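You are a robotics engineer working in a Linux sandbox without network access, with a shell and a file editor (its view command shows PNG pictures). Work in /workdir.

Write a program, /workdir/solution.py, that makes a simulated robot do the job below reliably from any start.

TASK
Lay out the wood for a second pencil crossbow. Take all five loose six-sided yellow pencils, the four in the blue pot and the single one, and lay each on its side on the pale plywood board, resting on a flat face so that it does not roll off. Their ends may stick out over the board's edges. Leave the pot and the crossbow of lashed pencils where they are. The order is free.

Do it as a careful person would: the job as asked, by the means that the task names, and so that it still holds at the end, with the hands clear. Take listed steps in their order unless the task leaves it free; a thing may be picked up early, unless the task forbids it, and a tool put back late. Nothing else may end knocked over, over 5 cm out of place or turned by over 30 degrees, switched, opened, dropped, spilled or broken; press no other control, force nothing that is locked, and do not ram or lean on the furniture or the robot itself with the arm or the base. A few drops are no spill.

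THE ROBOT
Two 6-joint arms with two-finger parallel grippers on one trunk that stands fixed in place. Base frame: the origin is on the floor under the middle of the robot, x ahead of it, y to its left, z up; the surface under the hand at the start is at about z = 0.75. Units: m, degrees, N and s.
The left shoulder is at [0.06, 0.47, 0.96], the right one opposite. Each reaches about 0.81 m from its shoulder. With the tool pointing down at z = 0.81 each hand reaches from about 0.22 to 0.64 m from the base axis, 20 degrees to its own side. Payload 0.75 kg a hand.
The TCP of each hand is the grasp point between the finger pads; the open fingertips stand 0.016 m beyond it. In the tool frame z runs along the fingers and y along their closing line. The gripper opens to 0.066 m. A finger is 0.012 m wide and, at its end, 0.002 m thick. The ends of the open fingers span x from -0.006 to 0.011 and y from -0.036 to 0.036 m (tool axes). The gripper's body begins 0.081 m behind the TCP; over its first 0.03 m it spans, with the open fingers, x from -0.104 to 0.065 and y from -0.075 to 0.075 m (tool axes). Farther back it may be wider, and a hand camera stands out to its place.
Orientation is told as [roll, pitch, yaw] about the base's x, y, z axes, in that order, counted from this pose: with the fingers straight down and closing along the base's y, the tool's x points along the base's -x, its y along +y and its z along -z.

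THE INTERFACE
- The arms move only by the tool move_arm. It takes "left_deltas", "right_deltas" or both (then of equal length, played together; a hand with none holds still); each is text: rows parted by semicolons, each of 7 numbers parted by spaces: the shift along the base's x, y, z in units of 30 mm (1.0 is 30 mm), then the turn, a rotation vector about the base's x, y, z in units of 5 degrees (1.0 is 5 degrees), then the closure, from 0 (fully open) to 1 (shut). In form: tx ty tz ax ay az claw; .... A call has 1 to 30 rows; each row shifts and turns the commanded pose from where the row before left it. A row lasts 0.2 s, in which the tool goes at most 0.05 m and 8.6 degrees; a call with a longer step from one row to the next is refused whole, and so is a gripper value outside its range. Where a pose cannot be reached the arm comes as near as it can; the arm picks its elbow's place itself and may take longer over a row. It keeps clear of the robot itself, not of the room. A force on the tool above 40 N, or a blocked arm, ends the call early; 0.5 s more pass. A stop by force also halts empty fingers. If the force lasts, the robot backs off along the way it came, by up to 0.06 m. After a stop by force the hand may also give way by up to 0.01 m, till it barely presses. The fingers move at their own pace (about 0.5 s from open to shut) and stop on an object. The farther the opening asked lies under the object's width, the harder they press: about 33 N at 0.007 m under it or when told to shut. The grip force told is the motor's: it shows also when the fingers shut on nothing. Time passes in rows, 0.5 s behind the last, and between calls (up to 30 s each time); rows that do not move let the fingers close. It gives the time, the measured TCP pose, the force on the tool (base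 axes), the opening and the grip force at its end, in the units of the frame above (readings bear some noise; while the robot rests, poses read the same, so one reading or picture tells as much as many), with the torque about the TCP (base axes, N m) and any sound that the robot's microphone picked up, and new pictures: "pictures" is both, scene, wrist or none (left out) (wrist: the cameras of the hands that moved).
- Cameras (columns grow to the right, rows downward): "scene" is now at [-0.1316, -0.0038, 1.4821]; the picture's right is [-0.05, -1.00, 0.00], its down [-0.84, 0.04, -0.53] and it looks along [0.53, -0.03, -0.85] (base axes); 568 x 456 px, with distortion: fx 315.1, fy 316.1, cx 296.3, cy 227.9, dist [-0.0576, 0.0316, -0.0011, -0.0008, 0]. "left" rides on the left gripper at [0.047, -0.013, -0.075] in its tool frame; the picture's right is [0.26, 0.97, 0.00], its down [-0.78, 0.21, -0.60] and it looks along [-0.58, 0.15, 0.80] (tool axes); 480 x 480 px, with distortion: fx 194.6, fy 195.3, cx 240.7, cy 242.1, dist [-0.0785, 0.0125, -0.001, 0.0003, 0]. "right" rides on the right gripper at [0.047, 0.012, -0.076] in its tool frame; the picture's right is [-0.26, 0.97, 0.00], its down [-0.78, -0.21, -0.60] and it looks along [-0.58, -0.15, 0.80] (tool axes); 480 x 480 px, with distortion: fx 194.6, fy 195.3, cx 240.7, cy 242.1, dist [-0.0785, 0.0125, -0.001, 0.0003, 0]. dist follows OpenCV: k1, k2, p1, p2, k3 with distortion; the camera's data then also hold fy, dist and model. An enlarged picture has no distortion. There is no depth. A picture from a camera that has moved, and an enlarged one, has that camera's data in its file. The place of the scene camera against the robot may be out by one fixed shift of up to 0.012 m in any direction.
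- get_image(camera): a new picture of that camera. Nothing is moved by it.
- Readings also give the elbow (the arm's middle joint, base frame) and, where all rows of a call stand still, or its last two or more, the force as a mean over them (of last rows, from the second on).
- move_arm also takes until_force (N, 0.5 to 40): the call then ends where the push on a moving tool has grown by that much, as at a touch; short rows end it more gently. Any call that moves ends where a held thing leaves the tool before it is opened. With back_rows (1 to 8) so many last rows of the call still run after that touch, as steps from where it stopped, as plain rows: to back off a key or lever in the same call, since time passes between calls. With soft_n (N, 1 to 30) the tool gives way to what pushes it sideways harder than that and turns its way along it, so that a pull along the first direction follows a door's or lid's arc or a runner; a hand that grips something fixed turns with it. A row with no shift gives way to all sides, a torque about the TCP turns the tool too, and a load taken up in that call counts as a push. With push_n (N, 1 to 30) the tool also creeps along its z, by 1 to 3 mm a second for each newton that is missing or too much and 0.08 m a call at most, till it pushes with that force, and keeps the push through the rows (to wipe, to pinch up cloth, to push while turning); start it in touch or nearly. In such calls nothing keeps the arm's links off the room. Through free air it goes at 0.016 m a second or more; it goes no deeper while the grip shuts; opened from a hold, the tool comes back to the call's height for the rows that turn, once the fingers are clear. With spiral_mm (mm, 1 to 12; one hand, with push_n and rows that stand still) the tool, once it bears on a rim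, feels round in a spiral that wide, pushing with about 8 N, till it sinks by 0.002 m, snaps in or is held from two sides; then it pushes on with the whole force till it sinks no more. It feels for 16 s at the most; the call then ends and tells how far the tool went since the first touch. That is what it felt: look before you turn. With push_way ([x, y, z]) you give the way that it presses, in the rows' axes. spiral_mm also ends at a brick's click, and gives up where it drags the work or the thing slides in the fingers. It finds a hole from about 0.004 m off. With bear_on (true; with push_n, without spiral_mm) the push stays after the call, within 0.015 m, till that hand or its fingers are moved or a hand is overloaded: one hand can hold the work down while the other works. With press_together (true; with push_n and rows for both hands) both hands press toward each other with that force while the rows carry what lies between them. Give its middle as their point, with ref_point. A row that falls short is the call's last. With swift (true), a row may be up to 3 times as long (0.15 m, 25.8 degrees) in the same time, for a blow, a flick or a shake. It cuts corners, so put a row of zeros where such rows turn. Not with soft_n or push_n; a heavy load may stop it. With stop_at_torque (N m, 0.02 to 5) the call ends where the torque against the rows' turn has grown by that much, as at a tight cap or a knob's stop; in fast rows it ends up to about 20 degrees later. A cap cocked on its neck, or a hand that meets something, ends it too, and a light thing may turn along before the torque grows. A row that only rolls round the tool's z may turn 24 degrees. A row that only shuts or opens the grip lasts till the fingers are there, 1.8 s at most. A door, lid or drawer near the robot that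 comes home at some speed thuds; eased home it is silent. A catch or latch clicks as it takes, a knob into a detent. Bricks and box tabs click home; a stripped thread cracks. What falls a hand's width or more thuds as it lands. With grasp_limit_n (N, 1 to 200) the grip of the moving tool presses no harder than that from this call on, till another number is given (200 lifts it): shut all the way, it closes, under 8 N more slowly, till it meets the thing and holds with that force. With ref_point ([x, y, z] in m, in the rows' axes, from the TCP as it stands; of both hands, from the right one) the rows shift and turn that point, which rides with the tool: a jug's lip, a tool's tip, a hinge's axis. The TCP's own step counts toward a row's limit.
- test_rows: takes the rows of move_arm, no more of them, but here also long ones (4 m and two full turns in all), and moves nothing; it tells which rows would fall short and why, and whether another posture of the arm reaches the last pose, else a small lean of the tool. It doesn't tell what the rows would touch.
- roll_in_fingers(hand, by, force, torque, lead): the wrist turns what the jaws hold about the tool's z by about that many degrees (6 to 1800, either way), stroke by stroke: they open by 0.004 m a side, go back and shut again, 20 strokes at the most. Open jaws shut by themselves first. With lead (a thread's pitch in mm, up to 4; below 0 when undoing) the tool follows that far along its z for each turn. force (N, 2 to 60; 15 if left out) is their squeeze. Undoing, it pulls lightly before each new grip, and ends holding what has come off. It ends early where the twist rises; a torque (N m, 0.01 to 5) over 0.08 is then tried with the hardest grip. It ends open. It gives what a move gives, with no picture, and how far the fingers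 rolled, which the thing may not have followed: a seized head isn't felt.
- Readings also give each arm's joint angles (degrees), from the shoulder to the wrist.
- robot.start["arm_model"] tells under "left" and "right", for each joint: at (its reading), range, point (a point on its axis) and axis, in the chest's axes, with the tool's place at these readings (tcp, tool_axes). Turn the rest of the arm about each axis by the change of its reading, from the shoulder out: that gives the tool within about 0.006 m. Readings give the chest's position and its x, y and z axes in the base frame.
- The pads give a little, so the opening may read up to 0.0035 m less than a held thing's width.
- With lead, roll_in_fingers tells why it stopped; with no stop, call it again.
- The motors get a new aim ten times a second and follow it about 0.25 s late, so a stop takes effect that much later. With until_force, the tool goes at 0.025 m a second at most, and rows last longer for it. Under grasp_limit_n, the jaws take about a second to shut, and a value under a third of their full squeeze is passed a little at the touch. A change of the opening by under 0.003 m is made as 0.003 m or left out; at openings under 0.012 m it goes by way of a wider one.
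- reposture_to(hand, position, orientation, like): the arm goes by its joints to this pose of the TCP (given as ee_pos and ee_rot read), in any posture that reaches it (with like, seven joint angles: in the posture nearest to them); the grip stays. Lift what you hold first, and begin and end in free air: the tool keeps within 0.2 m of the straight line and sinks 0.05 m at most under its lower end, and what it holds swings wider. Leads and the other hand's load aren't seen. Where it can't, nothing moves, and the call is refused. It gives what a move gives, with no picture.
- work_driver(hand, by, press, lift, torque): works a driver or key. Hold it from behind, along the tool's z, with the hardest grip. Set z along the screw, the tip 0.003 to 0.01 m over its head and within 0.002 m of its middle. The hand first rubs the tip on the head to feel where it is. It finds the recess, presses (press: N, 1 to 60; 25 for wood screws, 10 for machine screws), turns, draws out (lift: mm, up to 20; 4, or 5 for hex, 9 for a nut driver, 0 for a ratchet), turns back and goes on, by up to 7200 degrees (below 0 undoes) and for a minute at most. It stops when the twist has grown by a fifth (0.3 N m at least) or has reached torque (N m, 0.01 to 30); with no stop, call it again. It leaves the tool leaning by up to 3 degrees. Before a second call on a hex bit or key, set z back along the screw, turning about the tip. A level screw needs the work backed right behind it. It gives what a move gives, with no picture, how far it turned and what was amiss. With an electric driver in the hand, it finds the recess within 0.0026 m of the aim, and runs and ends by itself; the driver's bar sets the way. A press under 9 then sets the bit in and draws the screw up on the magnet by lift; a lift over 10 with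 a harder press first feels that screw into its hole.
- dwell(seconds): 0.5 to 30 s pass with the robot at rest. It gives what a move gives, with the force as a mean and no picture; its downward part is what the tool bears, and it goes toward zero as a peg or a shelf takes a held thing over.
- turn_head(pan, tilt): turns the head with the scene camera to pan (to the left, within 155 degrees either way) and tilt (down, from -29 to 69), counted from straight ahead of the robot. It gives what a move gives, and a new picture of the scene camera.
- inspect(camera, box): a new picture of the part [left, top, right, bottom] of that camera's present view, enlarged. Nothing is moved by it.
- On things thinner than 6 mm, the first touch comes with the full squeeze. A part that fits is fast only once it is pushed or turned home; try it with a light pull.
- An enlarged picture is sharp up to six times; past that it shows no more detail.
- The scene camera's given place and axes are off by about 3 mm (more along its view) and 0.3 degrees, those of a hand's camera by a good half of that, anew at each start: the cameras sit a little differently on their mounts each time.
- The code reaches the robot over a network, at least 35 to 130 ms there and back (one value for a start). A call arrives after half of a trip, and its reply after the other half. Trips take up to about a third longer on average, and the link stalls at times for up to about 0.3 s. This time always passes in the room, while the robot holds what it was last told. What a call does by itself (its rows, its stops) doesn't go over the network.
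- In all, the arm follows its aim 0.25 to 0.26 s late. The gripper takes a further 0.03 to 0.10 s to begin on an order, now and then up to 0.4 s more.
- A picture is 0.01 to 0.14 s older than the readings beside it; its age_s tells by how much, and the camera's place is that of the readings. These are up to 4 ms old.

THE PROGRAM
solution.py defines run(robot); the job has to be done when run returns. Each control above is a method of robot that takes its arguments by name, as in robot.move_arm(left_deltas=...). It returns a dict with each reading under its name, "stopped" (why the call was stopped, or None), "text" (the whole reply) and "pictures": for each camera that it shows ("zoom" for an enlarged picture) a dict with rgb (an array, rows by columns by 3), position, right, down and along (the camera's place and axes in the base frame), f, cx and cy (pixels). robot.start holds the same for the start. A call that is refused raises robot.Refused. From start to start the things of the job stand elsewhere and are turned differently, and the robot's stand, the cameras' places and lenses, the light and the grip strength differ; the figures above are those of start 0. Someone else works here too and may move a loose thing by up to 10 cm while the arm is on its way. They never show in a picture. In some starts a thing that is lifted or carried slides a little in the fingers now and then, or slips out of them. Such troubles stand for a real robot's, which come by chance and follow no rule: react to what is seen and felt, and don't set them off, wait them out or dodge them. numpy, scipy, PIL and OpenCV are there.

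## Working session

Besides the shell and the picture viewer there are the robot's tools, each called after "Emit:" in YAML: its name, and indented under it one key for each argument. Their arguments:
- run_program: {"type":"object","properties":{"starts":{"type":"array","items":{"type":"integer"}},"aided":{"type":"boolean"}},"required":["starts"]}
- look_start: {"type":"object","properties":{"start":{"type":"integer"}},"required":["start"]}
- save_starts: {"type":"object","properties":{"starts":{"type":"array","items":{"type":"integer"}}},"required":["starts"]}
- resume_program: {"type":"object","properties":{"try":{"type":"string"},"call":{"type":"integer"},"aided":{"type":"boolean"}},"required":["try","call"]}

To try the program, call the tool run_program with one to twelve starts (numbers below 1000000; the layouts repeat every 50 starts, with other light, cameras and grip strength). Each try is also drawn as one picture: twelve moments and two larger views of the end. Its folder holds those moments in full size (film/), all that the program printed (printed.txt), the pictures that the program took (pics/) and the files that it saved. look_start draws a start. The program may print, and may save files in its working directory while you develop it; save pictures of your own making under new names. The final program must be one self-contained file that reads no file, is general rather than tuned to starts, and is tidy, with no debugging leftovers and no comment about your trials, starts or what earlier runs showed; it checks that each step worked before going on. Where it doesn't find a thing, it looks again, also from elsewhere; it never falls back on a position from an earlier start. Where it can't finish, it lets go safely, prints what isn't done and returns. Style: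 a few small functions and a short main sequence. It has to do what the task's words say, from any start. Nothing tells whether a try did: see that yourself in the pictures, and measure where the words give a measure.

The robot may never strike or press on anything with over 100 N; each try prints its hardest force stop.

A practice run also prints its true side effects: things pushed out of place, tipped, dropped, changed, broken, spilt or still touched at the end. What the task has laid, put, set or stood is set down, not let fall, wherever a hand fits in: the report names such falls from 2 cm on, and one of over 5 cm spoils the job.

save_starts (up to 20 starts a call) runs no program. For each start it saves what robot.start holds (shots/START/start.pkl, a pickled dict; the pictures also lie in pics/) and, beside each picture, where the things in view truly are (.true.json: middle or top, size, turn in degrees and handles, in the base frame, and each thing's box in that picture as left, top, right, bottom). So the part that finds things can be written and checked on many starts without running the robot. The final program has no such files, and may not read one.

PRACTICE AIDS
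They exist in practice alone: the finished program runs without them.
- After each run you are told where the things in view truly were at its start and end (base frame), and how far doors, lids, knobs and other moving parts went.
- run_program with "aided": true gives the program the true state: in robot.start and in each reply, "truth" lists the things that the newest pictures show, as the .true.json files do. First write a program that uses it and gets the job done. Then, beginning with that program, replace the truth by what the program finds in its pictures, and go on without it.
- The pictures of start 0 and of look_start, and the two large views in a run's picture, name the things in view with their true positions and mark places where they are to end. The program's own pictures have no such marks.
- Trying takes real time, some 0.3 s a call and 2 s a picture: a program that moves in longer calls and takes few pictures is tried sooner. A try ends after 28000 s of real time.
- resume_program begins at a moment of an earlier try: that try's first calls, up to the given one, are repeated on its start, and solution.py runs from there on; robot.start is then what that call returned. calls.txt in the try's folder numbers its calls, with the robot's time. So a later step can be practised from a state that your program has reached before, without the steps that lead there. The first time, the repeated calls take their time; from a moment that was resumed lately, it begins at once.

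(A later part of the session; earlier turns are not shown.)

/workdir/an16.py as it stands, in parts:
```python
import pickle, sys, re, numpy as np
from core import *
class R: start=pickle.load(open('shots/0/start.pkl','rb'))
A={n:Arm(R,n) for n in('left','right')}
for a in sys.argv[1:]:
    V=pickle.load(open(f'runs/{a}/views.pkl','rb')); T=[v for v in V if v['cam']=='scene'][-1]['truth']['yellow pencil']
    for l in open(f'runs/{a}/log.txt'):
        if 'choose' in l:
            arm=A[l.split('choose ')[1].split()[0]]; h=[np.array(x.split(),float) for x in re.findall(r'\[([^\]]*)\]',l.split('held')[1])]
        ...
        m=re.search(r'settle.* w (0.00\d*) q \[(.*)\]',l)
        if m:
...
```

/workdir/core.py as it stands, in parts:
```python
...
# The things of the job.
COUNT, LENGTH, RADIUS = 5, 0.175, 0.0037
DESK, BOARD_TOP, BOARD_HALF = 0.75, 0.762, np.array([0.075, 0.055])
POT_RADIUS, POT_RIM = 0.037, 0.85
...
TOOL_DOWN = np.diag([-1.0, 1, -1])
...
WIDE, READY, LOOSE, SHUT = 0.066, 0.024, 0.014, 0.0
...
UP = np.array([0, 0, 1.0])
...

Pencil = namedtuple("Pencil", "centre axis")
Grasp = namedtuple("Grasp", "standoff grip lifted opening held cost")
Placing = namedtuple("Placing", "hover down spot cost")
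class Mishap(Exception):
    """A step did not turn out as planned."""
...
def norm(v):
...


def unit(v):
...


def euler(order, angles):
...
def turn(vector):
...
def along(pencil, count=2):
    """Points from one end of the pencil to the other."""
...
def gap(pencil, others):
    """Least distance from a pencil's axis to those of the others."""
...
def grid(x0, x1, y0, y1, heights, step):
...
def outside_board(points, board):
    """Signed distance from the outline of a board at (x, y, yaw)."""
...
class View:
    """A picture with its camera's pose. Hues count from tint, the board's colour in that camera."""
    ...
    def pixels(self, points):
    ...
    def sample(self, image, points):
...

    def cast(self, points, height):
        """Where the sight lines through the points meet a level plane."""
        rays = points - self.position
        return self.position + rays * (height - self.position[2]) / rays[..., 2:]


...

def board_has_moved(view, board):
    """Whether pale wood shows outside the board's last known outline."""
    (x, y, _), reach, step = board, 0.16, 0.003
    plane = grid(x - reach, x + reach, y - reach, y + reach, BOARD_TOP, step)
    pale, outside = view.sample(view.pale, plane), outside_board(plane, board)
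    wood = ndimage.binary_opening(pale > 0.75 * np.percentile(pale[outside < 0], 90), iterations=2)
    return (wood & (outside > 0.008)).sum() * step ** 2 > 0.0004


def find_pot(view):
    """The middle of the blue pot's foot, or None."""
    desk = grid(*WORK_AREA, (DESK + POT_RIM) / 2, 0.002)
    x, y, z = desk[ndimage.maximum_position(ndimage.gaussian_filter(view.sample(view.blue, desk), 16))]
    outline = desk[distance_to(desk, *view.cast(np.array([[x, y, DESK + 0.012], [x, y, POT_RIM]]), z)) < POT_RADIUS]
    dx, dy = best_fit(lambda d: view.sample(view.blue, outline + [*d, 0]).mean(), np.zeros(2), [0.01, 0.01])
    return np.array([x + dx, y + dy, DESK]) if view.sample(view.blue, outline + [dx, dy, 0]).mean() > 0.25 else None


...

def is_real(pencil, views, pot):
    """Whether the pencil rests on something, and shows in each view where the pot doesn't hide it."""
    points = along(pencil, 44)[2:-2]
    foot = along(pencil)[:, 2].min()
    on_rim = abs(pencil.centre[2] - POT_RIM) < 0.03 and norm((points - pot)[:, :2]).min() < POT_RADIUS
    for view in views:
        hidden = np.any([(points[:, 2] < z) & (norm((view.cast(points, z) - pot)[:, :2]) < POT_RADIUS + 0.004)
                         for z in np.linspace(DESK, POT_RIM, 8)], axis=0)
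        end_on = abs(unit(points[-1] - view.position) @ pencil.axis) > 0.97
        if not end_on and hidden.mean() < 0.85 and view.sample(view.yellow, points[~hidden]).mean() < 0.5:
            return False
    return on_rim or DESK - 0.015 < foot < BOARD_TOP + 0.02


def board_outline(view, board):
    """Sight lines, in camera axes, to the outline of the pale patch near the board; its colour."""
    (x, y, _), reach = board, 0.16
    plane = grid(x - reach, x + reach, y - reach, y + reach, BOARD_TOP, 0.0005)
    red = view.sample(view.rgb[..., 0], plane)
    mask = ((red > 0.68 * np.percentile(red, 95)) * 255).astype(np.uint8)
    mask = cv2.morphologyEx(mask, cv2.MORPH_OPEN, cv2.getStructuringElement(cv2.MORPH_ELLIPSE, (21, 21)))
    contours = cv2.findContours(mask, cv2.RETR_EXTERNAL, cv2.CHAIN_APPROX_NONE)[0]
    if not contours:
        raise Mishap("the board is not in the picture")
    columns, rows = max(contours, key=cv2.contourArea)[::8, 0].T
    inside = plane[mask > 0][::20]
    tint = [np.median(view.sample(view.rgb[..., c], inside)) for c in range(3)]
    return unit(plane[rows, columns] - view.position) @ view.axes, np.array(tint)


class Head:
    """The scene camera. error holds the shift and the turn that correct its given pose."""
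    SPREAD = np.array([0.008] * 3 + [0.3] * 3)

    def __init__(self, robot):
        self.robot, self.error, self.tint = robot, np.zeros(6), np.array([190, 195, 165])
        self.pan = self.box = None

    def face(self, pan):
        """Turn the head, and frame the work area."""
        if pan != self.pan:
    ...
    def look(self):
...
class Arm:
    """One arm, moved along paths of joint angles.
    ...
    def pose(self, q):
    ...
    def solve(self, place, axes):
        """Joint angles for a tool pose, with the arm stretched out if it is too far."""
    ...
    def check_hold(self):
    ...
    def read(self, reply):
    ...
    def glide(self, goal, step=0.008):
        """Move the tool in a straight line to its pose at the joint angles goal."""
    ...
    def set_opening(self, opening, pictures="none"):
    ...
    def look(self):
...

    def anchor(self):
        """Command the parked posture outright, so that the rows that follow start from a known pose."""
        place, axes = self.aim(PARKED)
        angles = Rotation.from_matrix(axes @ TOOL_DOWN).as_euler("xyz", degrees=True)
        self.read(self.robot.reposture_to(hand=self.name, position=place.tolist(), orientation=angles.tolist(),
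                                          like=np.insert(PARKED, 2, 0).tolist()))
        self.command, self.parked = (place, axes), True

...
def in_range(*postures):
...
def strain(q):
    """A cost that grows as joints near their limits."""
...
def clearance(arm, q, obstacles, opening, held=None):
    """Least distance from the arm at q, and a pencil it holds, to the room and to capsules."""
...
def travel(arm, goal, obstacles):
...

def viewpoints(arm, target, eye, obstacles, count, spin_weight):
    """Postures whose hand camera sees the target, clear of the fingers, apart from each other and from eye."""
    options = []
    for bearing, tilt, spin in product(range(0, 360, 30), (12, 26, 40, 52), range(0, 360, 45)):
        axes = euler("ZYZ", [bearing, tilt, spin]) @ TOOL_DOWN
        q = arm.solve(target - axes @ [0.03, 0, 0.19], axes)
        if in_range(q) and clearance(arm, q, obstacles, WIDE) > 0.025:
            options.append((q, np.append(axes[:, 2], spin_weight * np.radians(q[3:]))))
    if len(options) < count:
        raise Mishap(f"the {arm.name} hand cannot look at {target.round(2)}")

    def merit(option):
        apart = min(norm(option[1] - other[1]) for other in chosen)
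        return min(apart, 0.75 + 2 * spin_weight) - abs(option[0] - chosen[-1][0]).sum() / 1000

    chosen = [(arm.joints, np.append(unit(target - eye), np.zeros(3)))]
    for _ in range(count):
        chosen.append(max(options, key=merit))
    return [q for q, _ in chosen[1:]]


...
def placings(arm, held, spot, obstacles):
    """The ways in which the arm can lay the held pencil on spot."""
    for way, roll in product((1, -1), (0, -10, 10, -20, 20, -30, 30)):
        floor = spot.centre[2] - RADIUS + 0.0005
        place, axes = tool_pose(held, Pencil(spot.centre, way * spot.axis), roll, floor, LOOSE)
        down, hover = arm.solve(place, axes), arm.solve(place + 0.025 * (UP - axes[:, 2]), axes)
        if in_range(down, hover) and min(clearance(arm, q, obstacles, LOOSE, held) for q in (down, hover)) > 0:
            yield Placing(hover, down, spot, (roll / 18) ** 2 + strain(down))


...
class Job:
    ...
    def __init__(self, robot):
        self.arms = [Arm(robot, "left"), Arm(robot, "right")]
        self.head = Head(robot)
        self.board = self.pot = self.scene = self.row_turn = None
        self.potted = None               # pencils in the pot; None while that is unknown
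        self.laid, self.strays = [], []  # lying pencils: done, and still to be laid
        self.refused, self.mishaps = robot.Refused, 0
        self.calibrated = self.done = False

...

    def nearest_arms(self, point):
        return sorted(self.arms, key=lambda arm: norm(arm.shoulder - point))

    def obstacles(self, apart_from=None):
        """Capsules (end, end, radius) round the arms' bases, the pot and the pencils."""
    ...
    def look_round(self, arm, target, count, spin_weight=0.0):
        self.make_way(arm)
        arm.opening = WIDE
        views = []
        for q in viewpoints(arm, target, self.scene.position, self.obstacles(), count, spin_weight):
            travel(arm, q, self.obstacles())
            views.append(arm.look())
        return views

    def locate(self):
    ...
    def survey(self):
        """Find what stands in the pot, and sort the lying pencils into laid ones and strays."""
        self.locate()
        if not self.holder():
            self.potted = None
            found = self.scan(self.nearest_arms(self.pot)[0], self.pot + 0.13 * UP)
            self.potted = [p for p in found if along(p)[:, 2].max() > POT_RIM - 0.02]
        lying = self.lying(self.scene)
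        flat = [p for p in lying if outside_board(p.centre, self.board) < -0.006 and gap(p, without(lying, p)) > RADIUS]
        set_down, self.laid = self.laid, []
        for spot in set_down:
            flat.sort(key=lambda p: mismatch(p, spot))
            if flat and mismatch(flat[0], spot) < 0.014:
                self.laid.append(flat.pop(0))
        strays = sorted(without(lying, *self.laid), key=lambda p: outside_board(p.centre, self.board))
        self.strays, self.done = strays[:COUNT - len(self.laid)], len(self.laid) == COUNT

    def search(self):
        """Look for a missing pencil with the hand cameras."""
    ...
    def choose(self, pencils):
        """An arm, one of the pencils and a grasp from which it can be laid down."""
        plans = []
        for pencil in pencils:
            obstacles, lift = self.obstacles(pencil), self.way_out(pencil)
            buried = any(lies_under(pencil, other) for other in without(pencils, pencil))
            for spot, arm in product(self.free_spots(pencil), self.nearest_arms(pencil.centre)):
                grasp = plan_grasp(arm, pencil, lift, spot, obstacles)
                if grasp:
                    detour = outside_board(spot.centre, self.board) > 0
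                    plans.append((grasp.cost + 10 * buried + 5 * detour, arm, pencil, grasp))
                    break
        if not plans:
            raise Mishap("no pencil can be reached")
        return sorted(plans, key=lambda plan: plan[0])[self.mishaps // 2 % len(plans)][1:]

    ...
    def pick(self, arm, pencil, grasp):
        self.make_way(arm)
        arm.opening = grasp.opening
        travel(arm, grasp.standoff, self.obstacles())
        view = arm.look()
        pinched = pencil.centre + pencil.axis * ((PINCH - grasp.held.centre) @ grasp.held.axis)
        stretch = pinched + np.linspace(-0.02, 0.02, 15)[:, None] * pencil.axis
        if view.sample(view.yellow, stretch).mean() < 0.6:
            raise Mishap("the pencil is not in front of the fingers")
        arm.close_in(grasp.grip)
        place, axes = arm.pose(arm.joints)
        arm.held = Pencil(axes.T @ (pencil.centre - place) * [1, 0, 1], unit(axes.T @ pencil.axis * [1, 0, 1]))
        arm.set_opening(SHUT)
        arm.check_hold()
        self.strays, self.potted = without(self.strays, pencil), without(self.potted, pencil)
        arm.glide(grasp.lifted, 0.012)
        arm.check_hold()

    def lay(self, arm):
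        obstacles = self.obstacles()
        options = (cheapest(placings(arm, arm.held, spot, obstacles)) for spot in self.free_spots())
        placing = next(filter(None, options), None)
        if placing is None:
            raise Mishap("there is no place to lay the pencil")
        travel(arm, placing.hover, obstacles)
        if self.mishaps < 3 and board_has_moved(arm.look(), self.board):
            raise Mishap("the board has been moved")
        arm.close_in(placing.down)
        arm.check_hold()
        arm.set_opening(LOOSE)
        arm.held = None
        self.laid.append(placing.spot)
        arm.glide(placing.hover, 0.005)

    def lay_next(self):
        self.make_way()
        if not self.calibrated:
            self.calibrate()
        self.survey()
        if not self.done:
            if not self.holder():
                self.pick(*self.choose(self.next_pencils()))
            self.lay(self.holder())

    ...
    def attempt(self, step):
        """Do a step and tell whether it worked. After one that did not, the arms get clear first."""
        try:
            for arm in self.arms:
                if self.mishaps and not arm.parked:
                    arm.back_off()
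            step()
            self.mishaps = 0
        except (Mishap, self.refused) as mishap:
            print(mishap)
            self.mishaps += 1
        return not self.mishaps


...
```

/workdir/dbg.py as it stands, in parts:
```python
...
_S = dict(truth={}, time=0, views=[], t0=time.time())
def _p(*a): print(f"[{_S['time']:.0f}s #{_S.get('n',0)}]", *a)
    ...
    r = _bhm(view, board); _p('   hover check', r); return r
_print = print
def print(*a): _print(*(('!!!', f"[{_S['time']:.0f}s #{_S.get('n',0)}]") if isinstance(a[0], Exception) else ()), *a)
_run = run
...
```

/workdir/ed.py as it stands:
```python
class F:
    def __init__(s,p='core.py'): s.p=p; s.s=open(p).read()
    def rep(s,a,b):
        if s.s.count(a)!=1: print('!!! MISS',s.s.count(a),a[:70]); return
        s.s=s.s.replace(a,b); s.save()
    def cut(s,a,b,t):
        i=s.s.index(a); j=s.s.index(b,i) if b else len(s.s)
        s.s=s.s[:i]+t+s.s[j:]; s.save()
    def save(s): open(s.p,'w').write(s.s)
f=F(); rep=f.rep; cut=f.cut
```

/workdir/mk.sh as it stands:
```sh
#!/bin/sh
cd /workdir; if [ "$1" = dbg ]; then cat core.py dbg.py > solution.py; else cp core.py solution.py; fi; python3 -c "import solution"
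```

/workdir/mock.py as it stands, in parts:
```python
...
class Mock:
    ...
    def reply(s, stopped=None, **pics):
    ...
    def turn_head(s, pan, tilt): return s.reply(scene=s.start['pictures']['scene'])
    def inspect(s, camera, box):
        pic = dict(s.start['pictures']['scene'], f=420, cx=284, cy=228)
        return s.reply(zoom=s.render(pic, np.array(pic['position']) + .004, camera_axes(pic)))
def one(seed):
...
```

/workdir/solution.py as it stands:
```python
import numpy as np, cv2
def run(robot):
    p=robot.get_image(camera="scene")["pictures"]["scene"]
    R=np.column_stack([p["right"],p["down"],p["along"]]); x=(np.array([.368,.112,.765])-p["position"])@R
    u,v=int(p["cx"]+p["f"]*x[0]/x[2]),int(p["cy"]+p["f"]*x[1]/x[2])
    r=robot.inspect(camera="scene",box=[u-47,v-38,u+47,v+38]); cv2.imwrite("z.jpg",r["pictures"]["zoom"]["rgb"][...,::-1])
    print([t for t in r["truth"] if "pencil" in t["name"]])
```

Emit:
resume_program:
  try: "007_start1"
  call: 107
  aided: true

```text
start 1: the program ran to its end; ended at 309 s after 2 calls; force stops 0; side effects: none; picture: runs/008_start1/film.png
truly, at the start (base frame, m): yellow pencil middle [0.328, -0.227, 0.84], turned -90.0 degrees; plywood board middle [0.342, 0.104, 0.756], turned -72.0 degrees; yellow pencil middle [0.347, -0.192, 0.84], turned -90.0 degrees; yellow pencil middle [0.311, -0.173, 0.84], turned -90.0 degrees; yellow pencil middle [0.293, -0.208, 0.84], turned -90.0 degrees; yellow pencil middle [0.34, 0.25, 0.754], turned -90.0 degrees; pencil pot middle [0.32, -0.2, 0.8], turned -90.0 degrees; rubber band middle [0.509, 0.109, 0.751]; knotted rubber band middle [0.524, -0.294, 0.751]; knotted rubber band middle [0.517, -0.355, 0.751]; spare plastic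 dart middle [0.518, 0.333, 0.756], turned -88.0 degrees; white plastic dart middle [0.613, -0.32, 0.751], turned -90.0 degrees; spare plastic dart middle [0.533, 0.333, 0.756], turned -89.0 degrees; spare plastic dart middle [0.548, 0.324, 0.756], turned -90.0 degrees; red dart tray middle [0.54, 0.33, 0.758], turned -90.0 degrees; spare plastic dart middle [0.562, 0.331, 0.756], turned -91.0 degrees
truly, at the end (base frame, m): yellow pencil middle [0.361, 0.108, 0.766], turned 18.0 degrees; plywood board middle [0.342, 0.104, 0.756], turned -72.0 degrees; yellow pencil middle [0.347, -0.192, 0.84], turned -90.0 degrees; yellow pencil middle [0.311, -0.173, 0.84], turned -90.0 degrees; yellow pencil middle [0.293, -0.208, 0.84], turned -90.0 degrees; yellow pencil middle [0.378, 0.118, 0.766], turned -162.0 degrees; pencil pot middle [0.32, -0.2, 0.8], turned -90.0 degrees; knotted rubber band middle [0.517, -0.355, 0.751]; pencil crossbow middle [0.318, -0.765, 0.76], turned -90.0 degrees; spare plastic dart middle [0.518, 0.333, 0.756], turned -88.0 degrees; spare plastic dart middle [0.533, 0.333, 0.756], turned -89.0 degrees; red dart tray middle [0.54, 0.33, 0.758], turned -90.0 degrees; knotted rubber band middle [0.524, -0.294, 0.751]; spare plastic dart middle [0.548, 0.324, 0.756], turned -90.0 degrees; spare plastic dart middle [0.562, 0.331, 0.756], turned -91.0 degrees; clothes peg lever middle [0.564, -0.628, 0.759], turned to -0.0 degrees (shut 0.0, open 19.0)
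truly, parts that move: red target paddle turns from 0 (shut) to 92 (open) degrees: -0 at the start, -0 to -0 on the way, -0 at the end; clothes peg lever turns from 0 (shut) to 19 (open) degrees: -0 at the start, -0 to -0 on the way, -0 at the end; blue target paddle turns from 0 (shut) to 92 (open) degrees: -0 at the start, -0 to -0 on the way, -0 at the end; lamp head turns from -50 (shut) to 25 (open) degrees: 0 at the start, 0 to 0 on the way, 0 at the end
[{'name': 'yellow pencil', 'centre': [0.361, 0.108, 0.766], 'size': [0.008, 0.007, 0.175], 'yaw': 18.0, 'tilt': 90, 'foot_top_z': [0.762, 0.769]}, {'name': 'yellow pencil', 'centre': [0.347, -0.192, 0.84], 'size': [0.008, 0.007, 0.175], 'yaw': -90.0, 'tilt': 12, 'foot_top_z': [0.754, 0.927]}, {'name': 'yellow pencil', 'centre': [0.311, -0.173, 0.84], 'size': [0.008, 0.007, 0.175], 'yaw': -90.0, 'tilt': 12, 'foot_top_z': [0.754, 0.927]}, {'name': 'yellow pencil', 'centre': [0.293, -0.208, 0.84], 'size': [0.008, 0.007, 0.175], 'yaw': -90.0, 'tilt': 12, 'foot_top_z': [0.754, 0.927]}, {'name': 'yellow pencil', 'centre': [0.378, 0.118, 0.766], 'size': [0.008, 0.007, 0.175], 'yaw': -162.0, 'tilt': 90, 'foot_top_z': [0.762, 0.769]}, {'name': 'pencil pot', 'centre': [0.32, -0.2, 0.8], 'size': [0.076, 0.074, 0.1], 'yaw': -90.0, 'tilt': 0, 'foot_top_z': [0.75, 0.85]}, {'name': 'pencil crossbow', 'centre': [0.318, -0.765, 0.76], 'size': [0.206, 0.175, 0.02], 'yaw': -90.0, 'tilt': 0, 'foot_top_z': [0.75, 0.77]}]
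```

View /workdir/runs/008_start1/z.jpg

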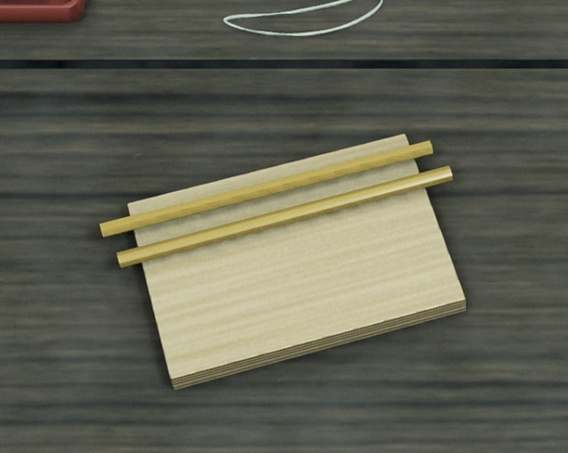

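```bash
cd /workdir && python3 - <<'E'
import pickle, numpy as np
for s,c in ((1,[.36,.107]),(4,[.335,.118])):
    V=pickle.load(open(f'runs/007_start{s}/views.pkl','rb'))
    print([(v['n'],t['yaw']) for v in V if v['cam']=='scene' for t in v['truth']['yellow pencil'] if np.hypot(*(np.array(t['centre'][:2])-c))<.006])
E
```

```text
[(107, 18.0), (134, 15.0), (160, 13.0), (189, -66.0)]
[(279, 120.0), (304, 120.0), (315, 120.0), (326, 120.0), (337, 43.0)]
```

```bash
cd /workdir && head -3 runs/007_start1/log.txt | cut -c1-120; cat > x1.py <<'E'

import pickle
class P:
    def __init__(s, r, st): s.r, s.start = r, st
    def __getattr__(s, n): return getattr(s.r, n)
def run(robot):
    st = dict(robot.dwell(seconds=0.5)); st["arm_model"] = {"right": {"point": [0, [0.06, -0.47, 0.0]]}}
    st["pictures"] = robot.get_image(camera="right")["pictures"]
    arm = Arm(P(robot, st), "right")
    d = euler("z", -72)[:, 0]; end = np.array([0.3695, 0.113, 0.766]) + 0.0875 * d
    obs = [(np.array([.32, -.2, .75]), np.array([.32, -.2, .88]), .075)]
    best = None
    for b, tilt, spin, dist in product(range(0, 360, 15), (40, 50, 60, 70), range(0, 360, 45), (.05, .08)):
        axes = euler("ZYZ", [b, tilt, spin]) @ TOOL_DOWN; p = end - axes @ [0.02, 0, dist]; q = arm.solve(p, axes)
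        if in_range(q) and clearance(arm, q, obs, WIDE) > 0.025:
            sc = unit(p + axes @ arm.mount[0] - end) @ d
            if best is None or sc > best[0]: best = sc, q
    travel(arm, best[1], obs); v = arm.look(); u, w = map(int, v.pixels(end)); print(best[0], u, w)
    r = robot.inspect(camera="right", box=[u - 40, w - 40, u + 40, w + 40]); cv2.imwrite("z.jpg", r["pictures"]["zoom"]["rgb"][..., ::-1])
E
python3 -c "
import pickle;d=pickle.load(open('shots/1/start.pkl','rb'));print(d['arm_model']['right']['point'][1])" > /tmp/p; sed -i "s/\[0.06, -0.47, 0.0\]/$(cat /tmp/p)/" x1.py; cat /tmp/p; cat core.py x1.py > solution.py
```

```text
[140s #42] calib 
   left [ 0.01 -0.55  0.86  0.04  0.34 -0.69] [-0.1 -1.2 -2.2] [-0.03  0.03  0.01] 
   right [ 0.49 -0.02 -0.26 -0.74  0.94 -1.14] [ 0.3  1.7 -2.7] [ 0.17 -0.04 -0.02] [-6.5 -0.9 -0.7] [-0.33  0.61 -0.05]
[0.06, -0.47, 0.0]
```

Emit:
resume_program:
  try: "007_start1"
  call: 107

```text
start 1: the program ran to its end; ended at 323 s after 6 calls; force stops 0; side effects: none; picture: runs/009_start1/film.png
truly, at the start (base frame, m): yellow pencil middle [0.328, -0.227, 0.84], turned -90.0 degrees; plywood board middle [0.342, 0.104, 0.756], turned -72.0 degrees; yellow pencil middle [0.347, -0.192, 0.84], turned -90.0 degrees; yellow pencil middle [0.311, -0.173, 0.84], turned -90.0 degrees; yellow pencil middle [0.293, -0.208, 0.84], turned -90.0 degrees; yellow pencil middle [0.34, 0.25, 0.754], turned -90.0 degrees; pencil pot middle [0.32, -0.2, 0.8], turned -90.0 degrees; rubber band middle [0.509, 0.109, 0.751]; knotted rubber band middle [0.524, -0.294, 0.751]; knotted rubber band middle [0.517, -0.355, 0.751]; spare plastic dart middle [0.518, 0.333, 0.756], turned -88.0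 degrees; white plastic dart middle [0.613, -0.32, 0.751], turned -90.0 degrees; spare plastic dart middle [0.533, 0.333, 0.756], turned -89.0 degrees; spare plastic dart middle [0.548, 0.324, 0.756], turned -90.0 degrees; red dart tray middle [0.54, 0.33, 0.758], turned -90.0 degrees; spare plastic dart middle [0.562, 0.331, 0.756], turned -91.0 degrees
truly, at the end (base frame, m): yellow pencil middle [0.361, 0.108, 0.766], turned 18.0 degrees; plywood board middle [0.342, 0.104, 0.756], turned -72.0 degrees; yellow pencil middle [0.347, -0.192, 0.84], turned -90.0 degrees; yellow pencil middle [0.311, -0.173, 0.84], turned -90.0 degrees; yellow pencil middle [0.293, -0.208, 0.84], turned -90.0 degrees; yellow pencil middle [0.378, 0.118, 0.766], turned -162.0 degrees; rubber band middle [0.509, 0.109, 0.751]; pencil pot middle [0.32, -0.2, 0.8], turned -90.0 degrees; spare plastic dart middle [0.518, 0.333, 0.756], turned -88.0 degrees; spare plastic dart middle [0.548, 0.324, 0.756], turned -90.0 degrees; spare plastic dart middle [0.533, 0.333, 0.756], turned -89.0 degrees; red dart tray middle [0.54, 0.33, 0.758], turned -90.0 degrees; spare plastic dart middle [0.562, 0.331, 0.756], turned -91.0 degrees; rubber band middle [0.729, -0.123, 0.753]; rubber band middle [0.752, -0.15, 0.753]; knotted rubber band middle [0.517, -0.355, 0.751]
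truly, parts that move: clothes peg lever turns from 0 (shut) to 19 (open) degrees: -0 at the start, -0 to -0 on the way, -0 at the end; lamp head turns from -50 (shut) to 25 (open) degrees: 0 at the start, 0 to 0 on the way, 0 at the end
0.7858489709710367 231 156
```

View /workdir/runs/009_start1/z.jpg

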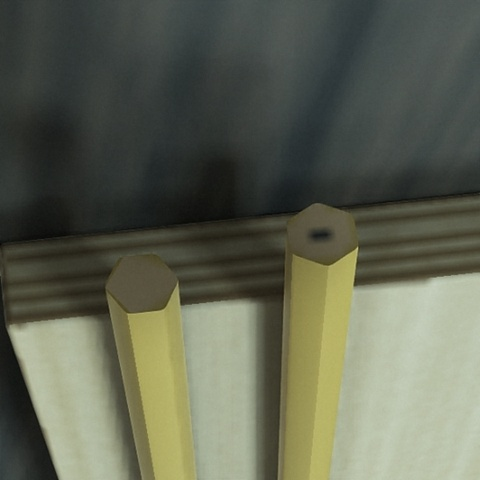

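```bash
cd /workdir
python3 - <<'E'
import pickle, numpy as np
from core import *
np.set_printoptions(suppress=True,precision=2,linewidth=220)
def prof(run,n,c,ax,span=.008,step=.002):
    V=pickle.load(open(f'runs/{run}/views.pkl','rb')); v=min(V,key=lambda v:abs(v['n']-n)); w=View(v['picture'],v['position'],v['axes'],v['tint'])
    a=euler('z',ax)[:,0]; o=np.arange(-span,span,step)
    P=np.array(c)+np.linspace(-.03,.03,20)[:,None,None]*a+o[:,None]*np.cross(UP,a)
    r,g,b=np.moveaxis(np.log(w.rgb/v['tint']),-1,0)
    print(run,n)
    for name,im in (('logw',(r+g)/2-b),('warm',w.warm),('r-g ',r-g),('g   ',g)): print('  ',name,(w.sample(im,P).mean(0)*100).round().astype(int))
prof('007_start1',189,[.358,.105,.766],-72,.03)
prof('007_start0',56,[.289,.251,.754],0,.012)
prof('007_start0',58,[.26,.251,.754],0,.012)
prof('007_start0',66,[.289,.251,.754],0,.012)
E
python3 -c "
import json,glob
for f in sorted(glob.glob('/workdir/runs/009_start1/pics/*.json'))[-2:]: print(f,open(f).read().replace('\n','').replace('  ','')[:420])"
```

```text
007_start1 189
   logw [ 4  6 11 22 34 38 34 27 19 11  9 14 22 22 21 23 23 15  8  5  9 18 30 38 37 30 20 11  4  1]
   warm [ 4  5  8 15 23 27 26 21 14  8  6  9 14 16 17 18 16 11  6  4  6 12 19 25 26 23 17 10  4  1]
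   r-g  [0 0 1 3 5 5 5 3 2 0 0 1 3 4 3 4 3 2 0 0 0 2 4 5 5 4 3 2 1 0]
   g    [-14 -17 -21 -26 -28 -21 -13 -14 -20 -23 -25 -32 -37 -22 -10 -15 -25 -25 -22 -21 -24 -30 -33 -27 -19 -12  -9  -7  -6 -11]
007_start0 56
   logw [-14 -13 -10  -3   2   7  18  31  27   6 -10 -13]
   warm [-6 -6 -4 -2  1  6 13 15  9  2 -3 -5]
   r-g  [-8 -8 -7 -3  0  2  4  6  4 -3 -8 -8]
   g    [ -81  -83  -81  -56  -17   -5  -27  -62  -98 -128 -121 -104]
007_start0 58
   logw [-13 -12  -6  16  31  33  31  30  16  -6 -12 -13]
   warm [-5 -5 -2  7 18 23 23 17  6 -2 -5 -5]
   r-g  [-8 -7 -6  0  4  5  5  4  0 -6 -7 -7]
   g    [ -91  -95  -98  -79  -41  -19  -19  -48  -93 -106 -100  -96]
007_start0 66
   logw [-12 -11  -5  15  32  39  37  31  25   5  -7 -10]
   warm [-5 -4 -2  5 16 26 28 22 11  2 -3 -4]
   r-g  [-8 -8 -7 -3  3  5  5  4  0 -5 -7 -7]
   g    [ -93  -98 -103  -98  -58  -27  -14  -24  -71 -100  -97  -94]
/workdir/runs/009_start1/pics/145_right.json {"position": [0.4351, -0.0647, 0.8447], "right": [-0.9378, -0.3057, 0.165], "down": [0.0743, 0.2875, 0.9549], "along": [-0.3392, 0.9077, -0.2469], "f": 194.6, "cx": 240.7, "cy": 242.1, "fy": 195.3, "dist": [-0.0785, 0.0125, -0.001, 0.0003, 0], "model": "radial", "age_s": 0.039}
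/workdir/runs/009_start1/pics/146_zoom.json {"position": [0.4351, -0.0647, 0.8447], "right": [-0.9378, -0.3057, 0.1649], "down": [0.0743, 0.2875, 0.9549], "along": [-0.3393, 0.9076, -0.2469], "f": 1110.9, "cx": 297.7, "cy": 743.3, "age_s": 0.052}
```

```bash
cd /workdir && python3 - <<'E'
from ed import *
rep('''    def cast(self, points, height):''','''    def shows(self, points, slack=RADIUS):
        """Whether there is yellow, however faint in a highlight, along a straight run of points."""
        across = unit(np.cross(points[-1] - points[0], points[0] - self.position))
        band = points + np.linspace(-slack, slack, 7)[:, None, None] * across
        return (self.sample(self.yellow, band).max(0) > 0.15).mean() > 0.75

    def cast(self, points, height):''')
cut('def is_real(','def board_outline','''def is_real(pencil, views, pot):
    """Whether the pencil rests on something, and shows in each view where the pot doesn't hide it."""
    points = along(pencil, 44)[2:-2]
    for view in views:
        hidden = np.any([(points[:, 2] < z) & (norm((view.cast(points, z) - pot)[:, :2]) < POT_RADIUS + 0.004)
                         for z in np.linspace(DESK, POT_RIM, 8)], axis=0)
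        end_on = abs(unit(points[-1] - view.position) @ pencil.axis) > 0.97
        if not end_on and hidden.mean() < 0.85 and not view.shows(points[~hidden]):
            return False
    at_pot = norm((points - pot)[:, :2]).min() < POT_RADIUS + 0.012
    return points[:, 2].min() > DESK - 0.008 and (at_pot or points[:, 2].max() < BOARD_TOP + 0.035)


def find_edge(view, middle, axis):
    """The way from a pencil's axis to one of its six edges, from a close view round middle; or None."""
    across = unit(np.cross(axis, view.position - middle))
    toward = np.cross(across, axis)
    nearness = RADIUS / ((view.position - middle) @ toward)
    stations, offsets = np.linspace(-0.007, 0.007, 40)[:, None, None], np.arange(-0.013, 0.013, 0.0001)
    strips = [middle + stations * (axis + skew * across) + offsets[:, None] * across
              for skew in np.linspace(-0.15, 0.15, 31)]
    colours = [np.log([view.sample(view.rgb[..., c], strip).mean(0) + 4 for c in range(3)]) for strip in strips]
    contrasts = [norm(ndimage.gaussian_filter1d(colour, 1, order=1).T) for colour in colours]
    sharpest = np.argmax([contrast @ contrast for contrast in contrasts])
    contrast, yellow = contrasts[sharpest], view.sample(view.yellow, strips[sharpest]).mean(0) > 0.15
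    filled, fits = ndimage.uniform_filter1d(yellow * 1.0, 70), []
    for angle in range(0, 60, 2):
        turns = np.radians(angle + np.arange(-120, 120, 60))
        lines = np.sort(EDGE_RADIUS * np.sin(turns) / (1 - nearness * np.cos(turns)))
        sides = np.interp(offsets + lines[[0, -1], None], offsets, ndimage.gaussian_filter1d(contrast, 1.5))
        ridges = np.interp(offsets + lines[abs(lines) < 0.7 * RADIUS, None], offsets, contrast)
        fits.append(((sides.prod(0) * ridges.sum(0) * filled ** 3 * (filled > 0.4)).max(), angle))
    score, angle = max(fits)
    return turn(angle * axis) @ toward if score > 0 else None


def cant(edge):
    """How far a level pencil with such an edge is turned from lying on a face, 0 to 30 degrees."""
    return 0 if edge is None else abs((np.degrees(np.arcsin(edge[2])) + 30) % 60 - 30)


''')
rep("COUNT, LENGTH, RADIUS = 5, 0.175, 0.0037","COUNT, LENGTH, RADIUS, EDGE_RADIUS = 5, 0.175, 0.0037, 0.0039")
rep('namedtuple("Pencil", "centre axis")','namedtuple("Pencil", "centre axis edge", defaults=[None])')
cut('''    wood = ndimage.binary_opening(pale''','def find_pot','''    patches, _ = ndimage.label(ndimage.binary_opening(pale > 0.75 * np.percentile(pale[outside < 0], 90)))
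    wood = np.isin(patches, patches[outside < 0]) & (patches > 0)
    return (wood & (outside > 0.008)).sum() * step ** 2 > 0.0005


''')
rep("view.sample(view.pale, plane), outside_board(plane, board)","view.sample(view.pale * (view.yellow < 0.3), plane), outside_board(plane, board)")
rep('''    def anchor(self):''','''    def look_at_edge(self, held, q):
        """find_edge, in the base frame, for a pencil that is or was held so at the joint angles q."""
        place, axes = self.pose(q)
        middle = place + axes @ (held.centre + held.axis * (0.019 - held.centre[0]) / held.axis[0])
        view = self.look()
        u, v = np.clip(view.pixels(middle), 40, np.array(view.pale.shape[::-1]) - 40).astype(int).tolist()
        picture = self.robot.inspect(camera=self.name, box=[u - 40, v - 40, u + 40, v + 40])["pictures"]["zoom"]
        return find_edge(View(picture, view.position, view.axes, self.tint), middle, axes @ held.axis)

    def anchor(self):''')
rep("product((1, -1), (0, -10, 10, -20, 20, -30, 30))","product((1, -1), range(-32, 33, 8))")
rep('''            yield Placing(hover, down, spot, (roll / 18) ** 2 + strain(down))''','''            tipped = 0 if held.edge is None else cant(axes @ held.edge)
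            yield Placing(hover, down, spot, (roll / 18) ** 2 + (tipped / 8) ** 2 + strain(down))''')
cut('''        stretch = pinched + np''','''            raise Mishap("the pencil is not in front''','''        if not view.shows(pinched + np.linspace(-0.02, 0.02, 15)[:, None] * pencil.axis, 0.002):
''')
rep('''        arm.glide(grasp.lifted, 0.012)
        arm.check_hold()
''','''        arm.glide(grasp.lifted, 0.012)
        edge = arm.look_at_edge(arm.held, arm.joints)
        arm.check_hold()
        if edge is not None:
            arm.held = arm.held._replace(edge=edge @ arm.pose(arm.joints)[1])
''')
cut('''        arm.set_opening(LOOSE)
        arm.held = None''','    def lay_next','''        held, released = arm.held, arm.joints
        arm.set_opening(LOOSE)
        arm.held = None
        arm.glide(placing.hover, 0.005)
        if cant(arm.look_at_edge(held, released)) > 15:
            raise Mishap("the pencil has not come to rest on a face")
        self.laid.append(placing.spot)

''')
rep('''                self.laid.append(flat.pop(0))
''','''                self.laid.append(flat.pop(0))
            elif self.on_board(spot) and gap(spot, lying) > 0.012 and self.scene.shows(along(spot, 20)[5:-5]):
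                self.laid.append(spot)
''')
rep("if outside_board(p.centre, self.board) < -0.006 and gap","if self.on_board(p) and gap")
rep('''                    detour = outside_board(spot.centre, self.board) > 0
                    plans.append((grasp.cost + 10 * buried + 5 * detour, arm''','''                    plans.append((grasp.cost + 10 * buried - 5 * self.on_board(spot), arm''')
rep('''    def nearest_arms(self''','''    def on_board(self, pencil):
        return outside_board(pencil.centre, self.board) < -0.006

    def nearest_arms(self''')
rep("def viewpoints(arm, target, eye, obstacles, count, spin_weight):","def viewpoints(arm, target, eyes, obstacles, count, spin_weight):")
rep("apart from each other and from eye.","apart from each other and the eyes.")
rep("    chosen = [(arm.joints, np.append(unit(target - eye), np.zeros(3)))]","    chosen = [(arm.joints, np.append(unit(target - eye), np.zeros(3))) for eye in eyes]")
rep("chosen[1:]]","chosen[-count:]]")
cut("        views = []\n        for q in viewpoints","        return views\n",'''        views, eyes = [], [self.scene.position] + [eye for aim, eye in self.tried if norm(aim - target) < 0.03]
        for q in viewpoints(arm, target, eyes, self.obstacles(), count, spin_weight):
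            travel(arm, q, self.obstacles())
            views.append(arm.look())
        self.tried.append((target, views[0].position))
''')
rep('''        self.refused, self.mishaps''','''        self.tried = []                  # what was looked at from where since the last success
        self.refused, self.mishaps''')
rep("            self.mishaps = 0\n","            self.mishaps, self.tried = 0, []\n")
d=F('dbg.py')
d.rep("_print = print\n","""_fe = find_edge
def find_edge(view, middle, axis):
    r = _fe(view, middle, axis); _S['views'].append(dict(n=_S['n'], cam='zoom', picture=view.picture, position=view.position, axes=view.axes, tint=_S['views'][-1]['tint'], middle=middle, axis=axis, truth=dict(_S['truth'])))
    if r is None or middle[2] < .785: _p('   edge', None if r is None else round(cant(r)))
    return r
_print = print
""")
m=F('mock.py')
m.rep("    def inspect(s, camera, box):\n","    def inspect(s, camera, box):\n        if camera != 'scene': return s.reply(zoom=dict(s.start['pictures'][camera], rgb=np.zeros((480, 480, 3), np.uint8)))\n")
E
./mk.sh dbg; timeout 500 python3 mock.py 0 12 | grep -v 'on=5.* | $'
cat > an17.py <<'E'
"""replay hover checks"""
import pickle, sys, re, numpy as np
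from core import *
for a in sys.argv[1:]:
    V=pickle.load(open(f'runs/{a}/views.pkl','rb')); out=[]
    for l in open(f'runs/{a}/log.txt'):
        if 'survey' in l: b=np.array(re.search(r'survey \[([^\]]*)\]',l)[1].split(),float)
        if 'hover' in l:
            v=[v for v in V if v['n']==int(re.search(r'#(\d+)',l)[1])][0]; w=View(v['picture'],v['position'],v['axes'],v['tint'])
            out.append((int(board_has_moved(w,b)),*[int(sum(board_has_moved(w,b+[d*np.cos(t),d*np.sin(t),0]) for t in np.arange(8)*.785)) for d in (.02,.05,.1)]))
    print(a,sorted(set(out)))
E
python3 an17.py 007_start0 007_start1 007_start3 007_start4
```

```text
007_start0 [(0, 4, 4, 7), (0, 4, 6, 7), (0, 4, 6, 8), (0, 4, 8, 8)]
007_start1 [(0, 3, 4, 7), (0, 4, 5, 5), (0, 4, 5, 7), (0, 4, 8, 8)]
007_start3 [(0, 0, 3, 6), (0, 3, 4, 7), (0, 4, 5, 7), (0, 4, 7, 8)]
007_start4 [(0, 4, 5, 6), (0, 4, 5, 8), (0, 4, 6, 7), (0, 4, 6, 8), (0, 5, 6, 6), (0, 5, 6, 7), (0, 7, 7, 7), (0, 7, 7, 8)]
```

```bash
cd /workdir && python3 - <<'E'
from ed import *
cut('def board_has_moved','def find_pot','''def board_has_moved(view, board):
    """Whether a hand camera shows wood outside the board's last known outline, or desk inside it."""
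    (x, y, _), reach, step = board, 0.16, 0.003
    plane = grid(x - reach, x + reach, y - reach, y + reach, BOARD_TOP, step)
    pale, outside = view.sample(view.pale, plane), outside_board(plane, board)
    pale = pale / max(np.percentile(pale[outside < 0], 90), 1) * (view.sample(view.yellow, plane) < 0.15)
    patches, _ = ndimage.label(ndimage.binary_opening(pale > 0.75))
    wood = np.isin(patches, patches[outside < 0]) & (patches > 0)
    above_fingers = view.pixels(plane)[1] < 0.4 * len(view.pale)
    desk = ndimage.binary_opening((0 < pale) & (pale < 0.5) & above_fingers)
    return (wood & (outside > 0.008) | desk & (outside < -0.008)).sum() * step ** 2 > 0.0005


''')
E
python3 an17.py 007_start0 007_start1 007_start3 007_start4; ./mk.sh dbg;  timeout 500 python3 mock.py 0 2
```

```text
007_start0 [(0, 6, 6, 7), (0, 6, 8, 8), (0, 7, 8, 7)]
007_start1 [(0, 2, 7, 7), (0, 6, 7, 8), (0, 7, 8, 8), (0, 8, 8, 8)]
007_start3 [(0, 4, 8, 6), (0, 6, 7, 8), (0, 7, 8, 8), (0, 8, 8, 8)]
007_start4 [(0, 7, 8, 8), (0, 8, 7, 7), (0, 8, 7, 8), (0, 8, 8, 8)]
0 on=5 pot [ 0.27 -0.2 ] board [  0.33   0.15 176.55] sim 497 cpu 17 worst 0.0033 right@306 | 
1 on=5 pot [ 0.37 -0.25] board [ 0.39  0.04 49.84] sim 526 cpu 23 worst 0.0034 right@400 | 
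```

Emit:
run_program:
  starts: [4,5,6]
  aided: true

```text
start 4: the program ran to its end; ended at 561 s after 213 calls; force stops 0; side effects: none; picture: runs/010_start4/film.png
truly, at the start (base frame, m): yellow pencil middle [0.378, -0.227, 0.84], turned -90.0 degrees; plywood board middle [0.318, 0.128, 0.756], turned 143.0 degrees; yellow pencil middle [0.397, -0.192, 0.84], turned -90.0 degrees; yellow pencil middle [0.361, -0.173, 0.84], turned -90.0 degrees; yellow pencil middle [0.343, -0.208, 0.84], turned -90.0 degrees; yellow pencil middle [0.39, 0.25, 0.754], turned -90.0 degrees; pencil pot middle [0.37, -0.2, 0.8], turned -90.0 degrees; knotted rubber band middle [0.574, -0.294, 0.751]; knotted rubber band middle [0.567, -0.355, 0.751]; rubber band middle [0.559, 0.109, 0.751]; white plastic dart middle [0.663, -0.32, 0.751], turned -90.0 degrees; pen barrel middle [0.699, -0.318, 0.754], turned 93.0 degrees; spare plastic dart middle [0.568, 0.333, 0.756], turned -88.0 degrees; spare plastic dart middle [0.583, 0.333, 0.756], turned -89.0 degrees; red dart tray middle [0.59, 0.33, 0.758], turned -90.0 degrees; spare plastic dart middle [0.598, 0.324, 0.756], turned -90.0 degrees
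truly, at the end (base frame, m): yellow pencil middle [0.307, 0.143, 0.765], turned 143.0 degrees; plywood board middle [0.319, 0.129, 0.756], turned 143.0 degrees; yellow pencil middle [0.318, 0.13, 0.765], turned -38.0 degrees; yellow pencil middle [0.353, 0.104, 0.765], turned 144.0 degrees; yellow pencil middle [0.337, 0.119, 0.765], turned -37.0 degrees; yellow pencil middle [0.287, 0.15, 0.766], turned -37.0 degrees; pencil pot middle [0.369, -0.2, 0.8], turned -90.0 degrees; pencil crossbow middle [0.368, -0.765, 0.76], turned -90.0 degrees; knotted rubber band middle [0.567, -0.355, 0.751]; spare plastic dart middle [0.568, 0.333, 0.756], turned -88.0 degrees; spare plastic dart middle [0.583, 0.333, 0.756], turned -89.0 degrees; red dart tray middle [0.59, 0.33, 0.758], turned -90.0 degrees; spare plastic dart middle [0.598, 0.324, 0.756], turned -90.0 degrees; knotted rubber band middle [0.574, -0.294, 0.751]
truly, parts that move: red target paddle turns from 0 (shut) to 92 (open) degrees: -0 at the start, -0 to -0 on the way, -0 at the end; blue target paddle turns from 0 (shut) to 92 (open) degrees: -0 at the start, -0 to -0 on the way, -0 at the end; lamp head turns from -50 (shut) to 25 (open) degrees: 0 at the start, 0 to 0 on the way, 0 at the end; clothes peg lever turns from 0 (shut) to 19 (open) degrees: -0 at the start, -0 to -0 on the way, -0 at the end
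All five pencils lie on the board.
real 431 sim 560.8

start 5: the program ran to its end; ended at 621 s after 221 calls; force stops 0; side effects: none; picture: runs/010_start5/film.png
truly, at the start (base frame, m): yellow pencil middle [0.328, -0.277, 0.84], turned -90.0 degrees; plywood board middle [0.378, 0.061, 0.756], turned -105.0 degrees; yellow pencil middle [0.347, -0.242, 0.84], turned -90.0 degrees; yellow pencil middle [0.311, -0.223, 0.84], turned -90.0 degrees; yellow pencil middle [0.293, -0.258, 0.84], turned -90.0 degrees; yellow pencil middle [0.34, 0.2, 0.754], turned -90.0 degrees; pencil pot middle [0.32, -0.25, 0.8], turned -90.0 degrees; knotted rubber band middle [0.524, -0.344, 0.751]; knotted rubber band middle [0.517, -0.405, 0.751]; rubber band middle [0.508, 0.059, 0.751]; white plastic dart middle [0.613, -0.37, 0.751], turned -90.0 degrees; pen barrel middle [0.649, -0.368, 0.754], turned 93.0 degrees; lamp head middle [0.728, -0.356, 1.219], turned to 0.0 degrees (shut -50.0, open 25.0); spare plastic dart middle [0.518, 0.283, 0.756], turned -88.0 degrees; spare plastic dart middle [0.533, 0.283, 0.756], turned -89.0 degrees; red dart tray middle [0.54, 0.28, 0.758], turned -90.0 degrees
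truly, at the end (base frame, m): yellow pencil middle [0.396, 0.056, 0.765], turned -16.0 degrees; plywood board middle [0.379, 0.062, 0.756], turned -104.0 degrees; yellow pencil middle [0.377, 0.061, 0.765], turned 167.0 degrees; yellow pencil middle [0.338, 0.07, 0.765], turned -15.0 degrees; yellow pencil middle [0.357, 0.067, 0.765], turned -15.0 degrees; yellow pencil middle [0.415, 0.048, 0.766], turned -14.0 degrees; pencil pot middle [0.32, -0.25, 0.8], turned -90.0 degrees; knotted rubber band middle [0.517, -0.405, 0.751]; knotted rubber band middle [0.524, -0.344, 0.751]; spare plastic dart middle [0.518, 0.283, 0.756], turned -88.0 degrees; spare plastic dart middle [0.533, 0.283, 0.756], turned -89.0 degrees; red dart tray middle [0.54, 0.28, 0.758], turned -90.0 degrees; pencil crossbow middle [0.318, -0.815, 0.76], turned -90.0 degrees; spare plastic dart middle [0.548, 0.274, 0.756], turned -90.0 degrees; spare plastic dart middle [0.562, 0.281, 0.756], turned -91.0 degrees; white plastic dart middle [0.613, -0.37, 0.751], turned -90.0 degrees
truly, parts that move: lamp head turns from -50 (shut) to 25 (open) degrees: 0 at the start, 0 to 0 on the way, 0 at the end; red target paddle turns from 0 (shut) to 92 (open) degrees: -0 at the start, -0 to -0 on the way, -0 at the end; clothes peg lever turns from 0 (shut) to 19 (open) degrees: -0 at the start, -0 to -0 on the way, -0 at the end; blue target paddle turns from 0 (shut) to 92 (open) degrees: -0 at the start, -0 to -0 on the way, -0 at the end
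All five pencils lie on the board.
real 469 sim 621.1

start 6: the program ran to its end; ended at 600 s after 223 calls; force stops 0; side effects: none; picture: runs/010_start6/film.png
truly, at the start (base frame, m): yellow pencil middle [0.328, -0.227, 0.84], turned -90.0 degrees; plywood board middle [0.304, -0.04, 0.756], turned -8.0 degrees; yellow pencil middle [0.347, -0.192, 0.84], turned -90.0 degrees; yellow pencil middle [0.311, -0.173, 0.84], turned -90.0 degrees; yellow pencil middle [0.293, -0.208, 0.84], turned -90.0 degrees; yellow pencil middle [0.34, 0.25, 0.754], turned -90.0 degrees; pencil pot middle [0.32, -0.2, 0.8], turned -90.0 degrees; rubber band middle [0.509, 0.109, 0.751]; knotted rubber band middle [0.524, -0.294, 0.751]; knotted rubber band middle [0.517, -0.355, 0.751]; spare plastic dart middle [0.518, 0.333, 0.756], turned -88.0 degrees; spare plastic dart middle [0.533, 0.333, 0.756], turned -89.0 degrees; spare plastic dart middle [0.548, 0.324, 0.756], turned -90.0 degrees; red dart tray middle [0.54, 0.33, 0.758], turned -90.0 degrees; rubber band middle [0.682, 0.1, 0.751]; white plastic dart middle [0.613, -0.32, 0.751], turned -90.0 degrees
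truly, at the end (base frame, m): yellow pencil middle [0.307, -0.02, 0.765], turned -97.0 degrees; plywood board middle [0.304, -0.04, 0.756], turned -8.0 degrees; yellow pencil middle [0.304, -0.039, 0.765], turned -98.0 degrees; yellow pencil middle [0.298, -0.077, 0.765], turned 82.0 degrees; yellow pencil middle [0.301, -0.058, 0.765], turned 82.0 degrees; yellow pencil middle [0.31, -0.004, 0.766], turned 82.0 degrees; pencil pot middle [0.32, -0.2, 0.8], turned -90.0 degrees; knotted rubber band middle [0.517, -0.355, 0.751]; spare plastic dart middle [0.518, 0.333, 0.756], turned -88.0 degrees; pencil crossbow middle [0.318, -0.765, 0.76], turned -90.0 degrees; spare plastic dart middle [0.533, 0.333, 0.756], turned -89.0 degrees; red dart tray middle [0.54, 0.33, 0.758], turned -90.0 degrees; knotted rubber band middle [0.524, -0.294, 0.751]; spare plastic dart middle [0.548, 0.324, 0.756], turned -90.0 degrees; spare plastic dart middle [0.562, 0.331, 0.756], turned -91.0 degrees; clothes peg lever middle [0.564, -0.628, 0.759], turned to -0.0 degrees (shut 0.0, open 19.0)
truly, parts that move: red target paddle turns from 0 (shut) to 92 (open) degrees: -0 at the start, -0 to -0 on the way, -0 at the end; clothes peg lever turns from 0 (shut) to 19 (open) degrees: -0 at the start, -0 to -0 on the way, -0 at the end; clothes peg lever turns from 0 (shut) to 19 (open) degrees: -0 at the start, -0 to -0 on the way, -0 at the end; clothes peg lever turns from 0 (shut) to 19 (open) degrees: -0 at the start, -0 to -0 on the way, -0 at the end; lamp head turns from -50 (shut) to 25 (open) degrees: 0 at the start, 0 to 0 on the way, 0 at the end; blue target paddle turns from 0 (shut) to 92 (open) degrees: -0 at the start, -0 to -0 on the way, -0 at the end
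All five pencils lie on the board.
real 455 sim 600.2
```

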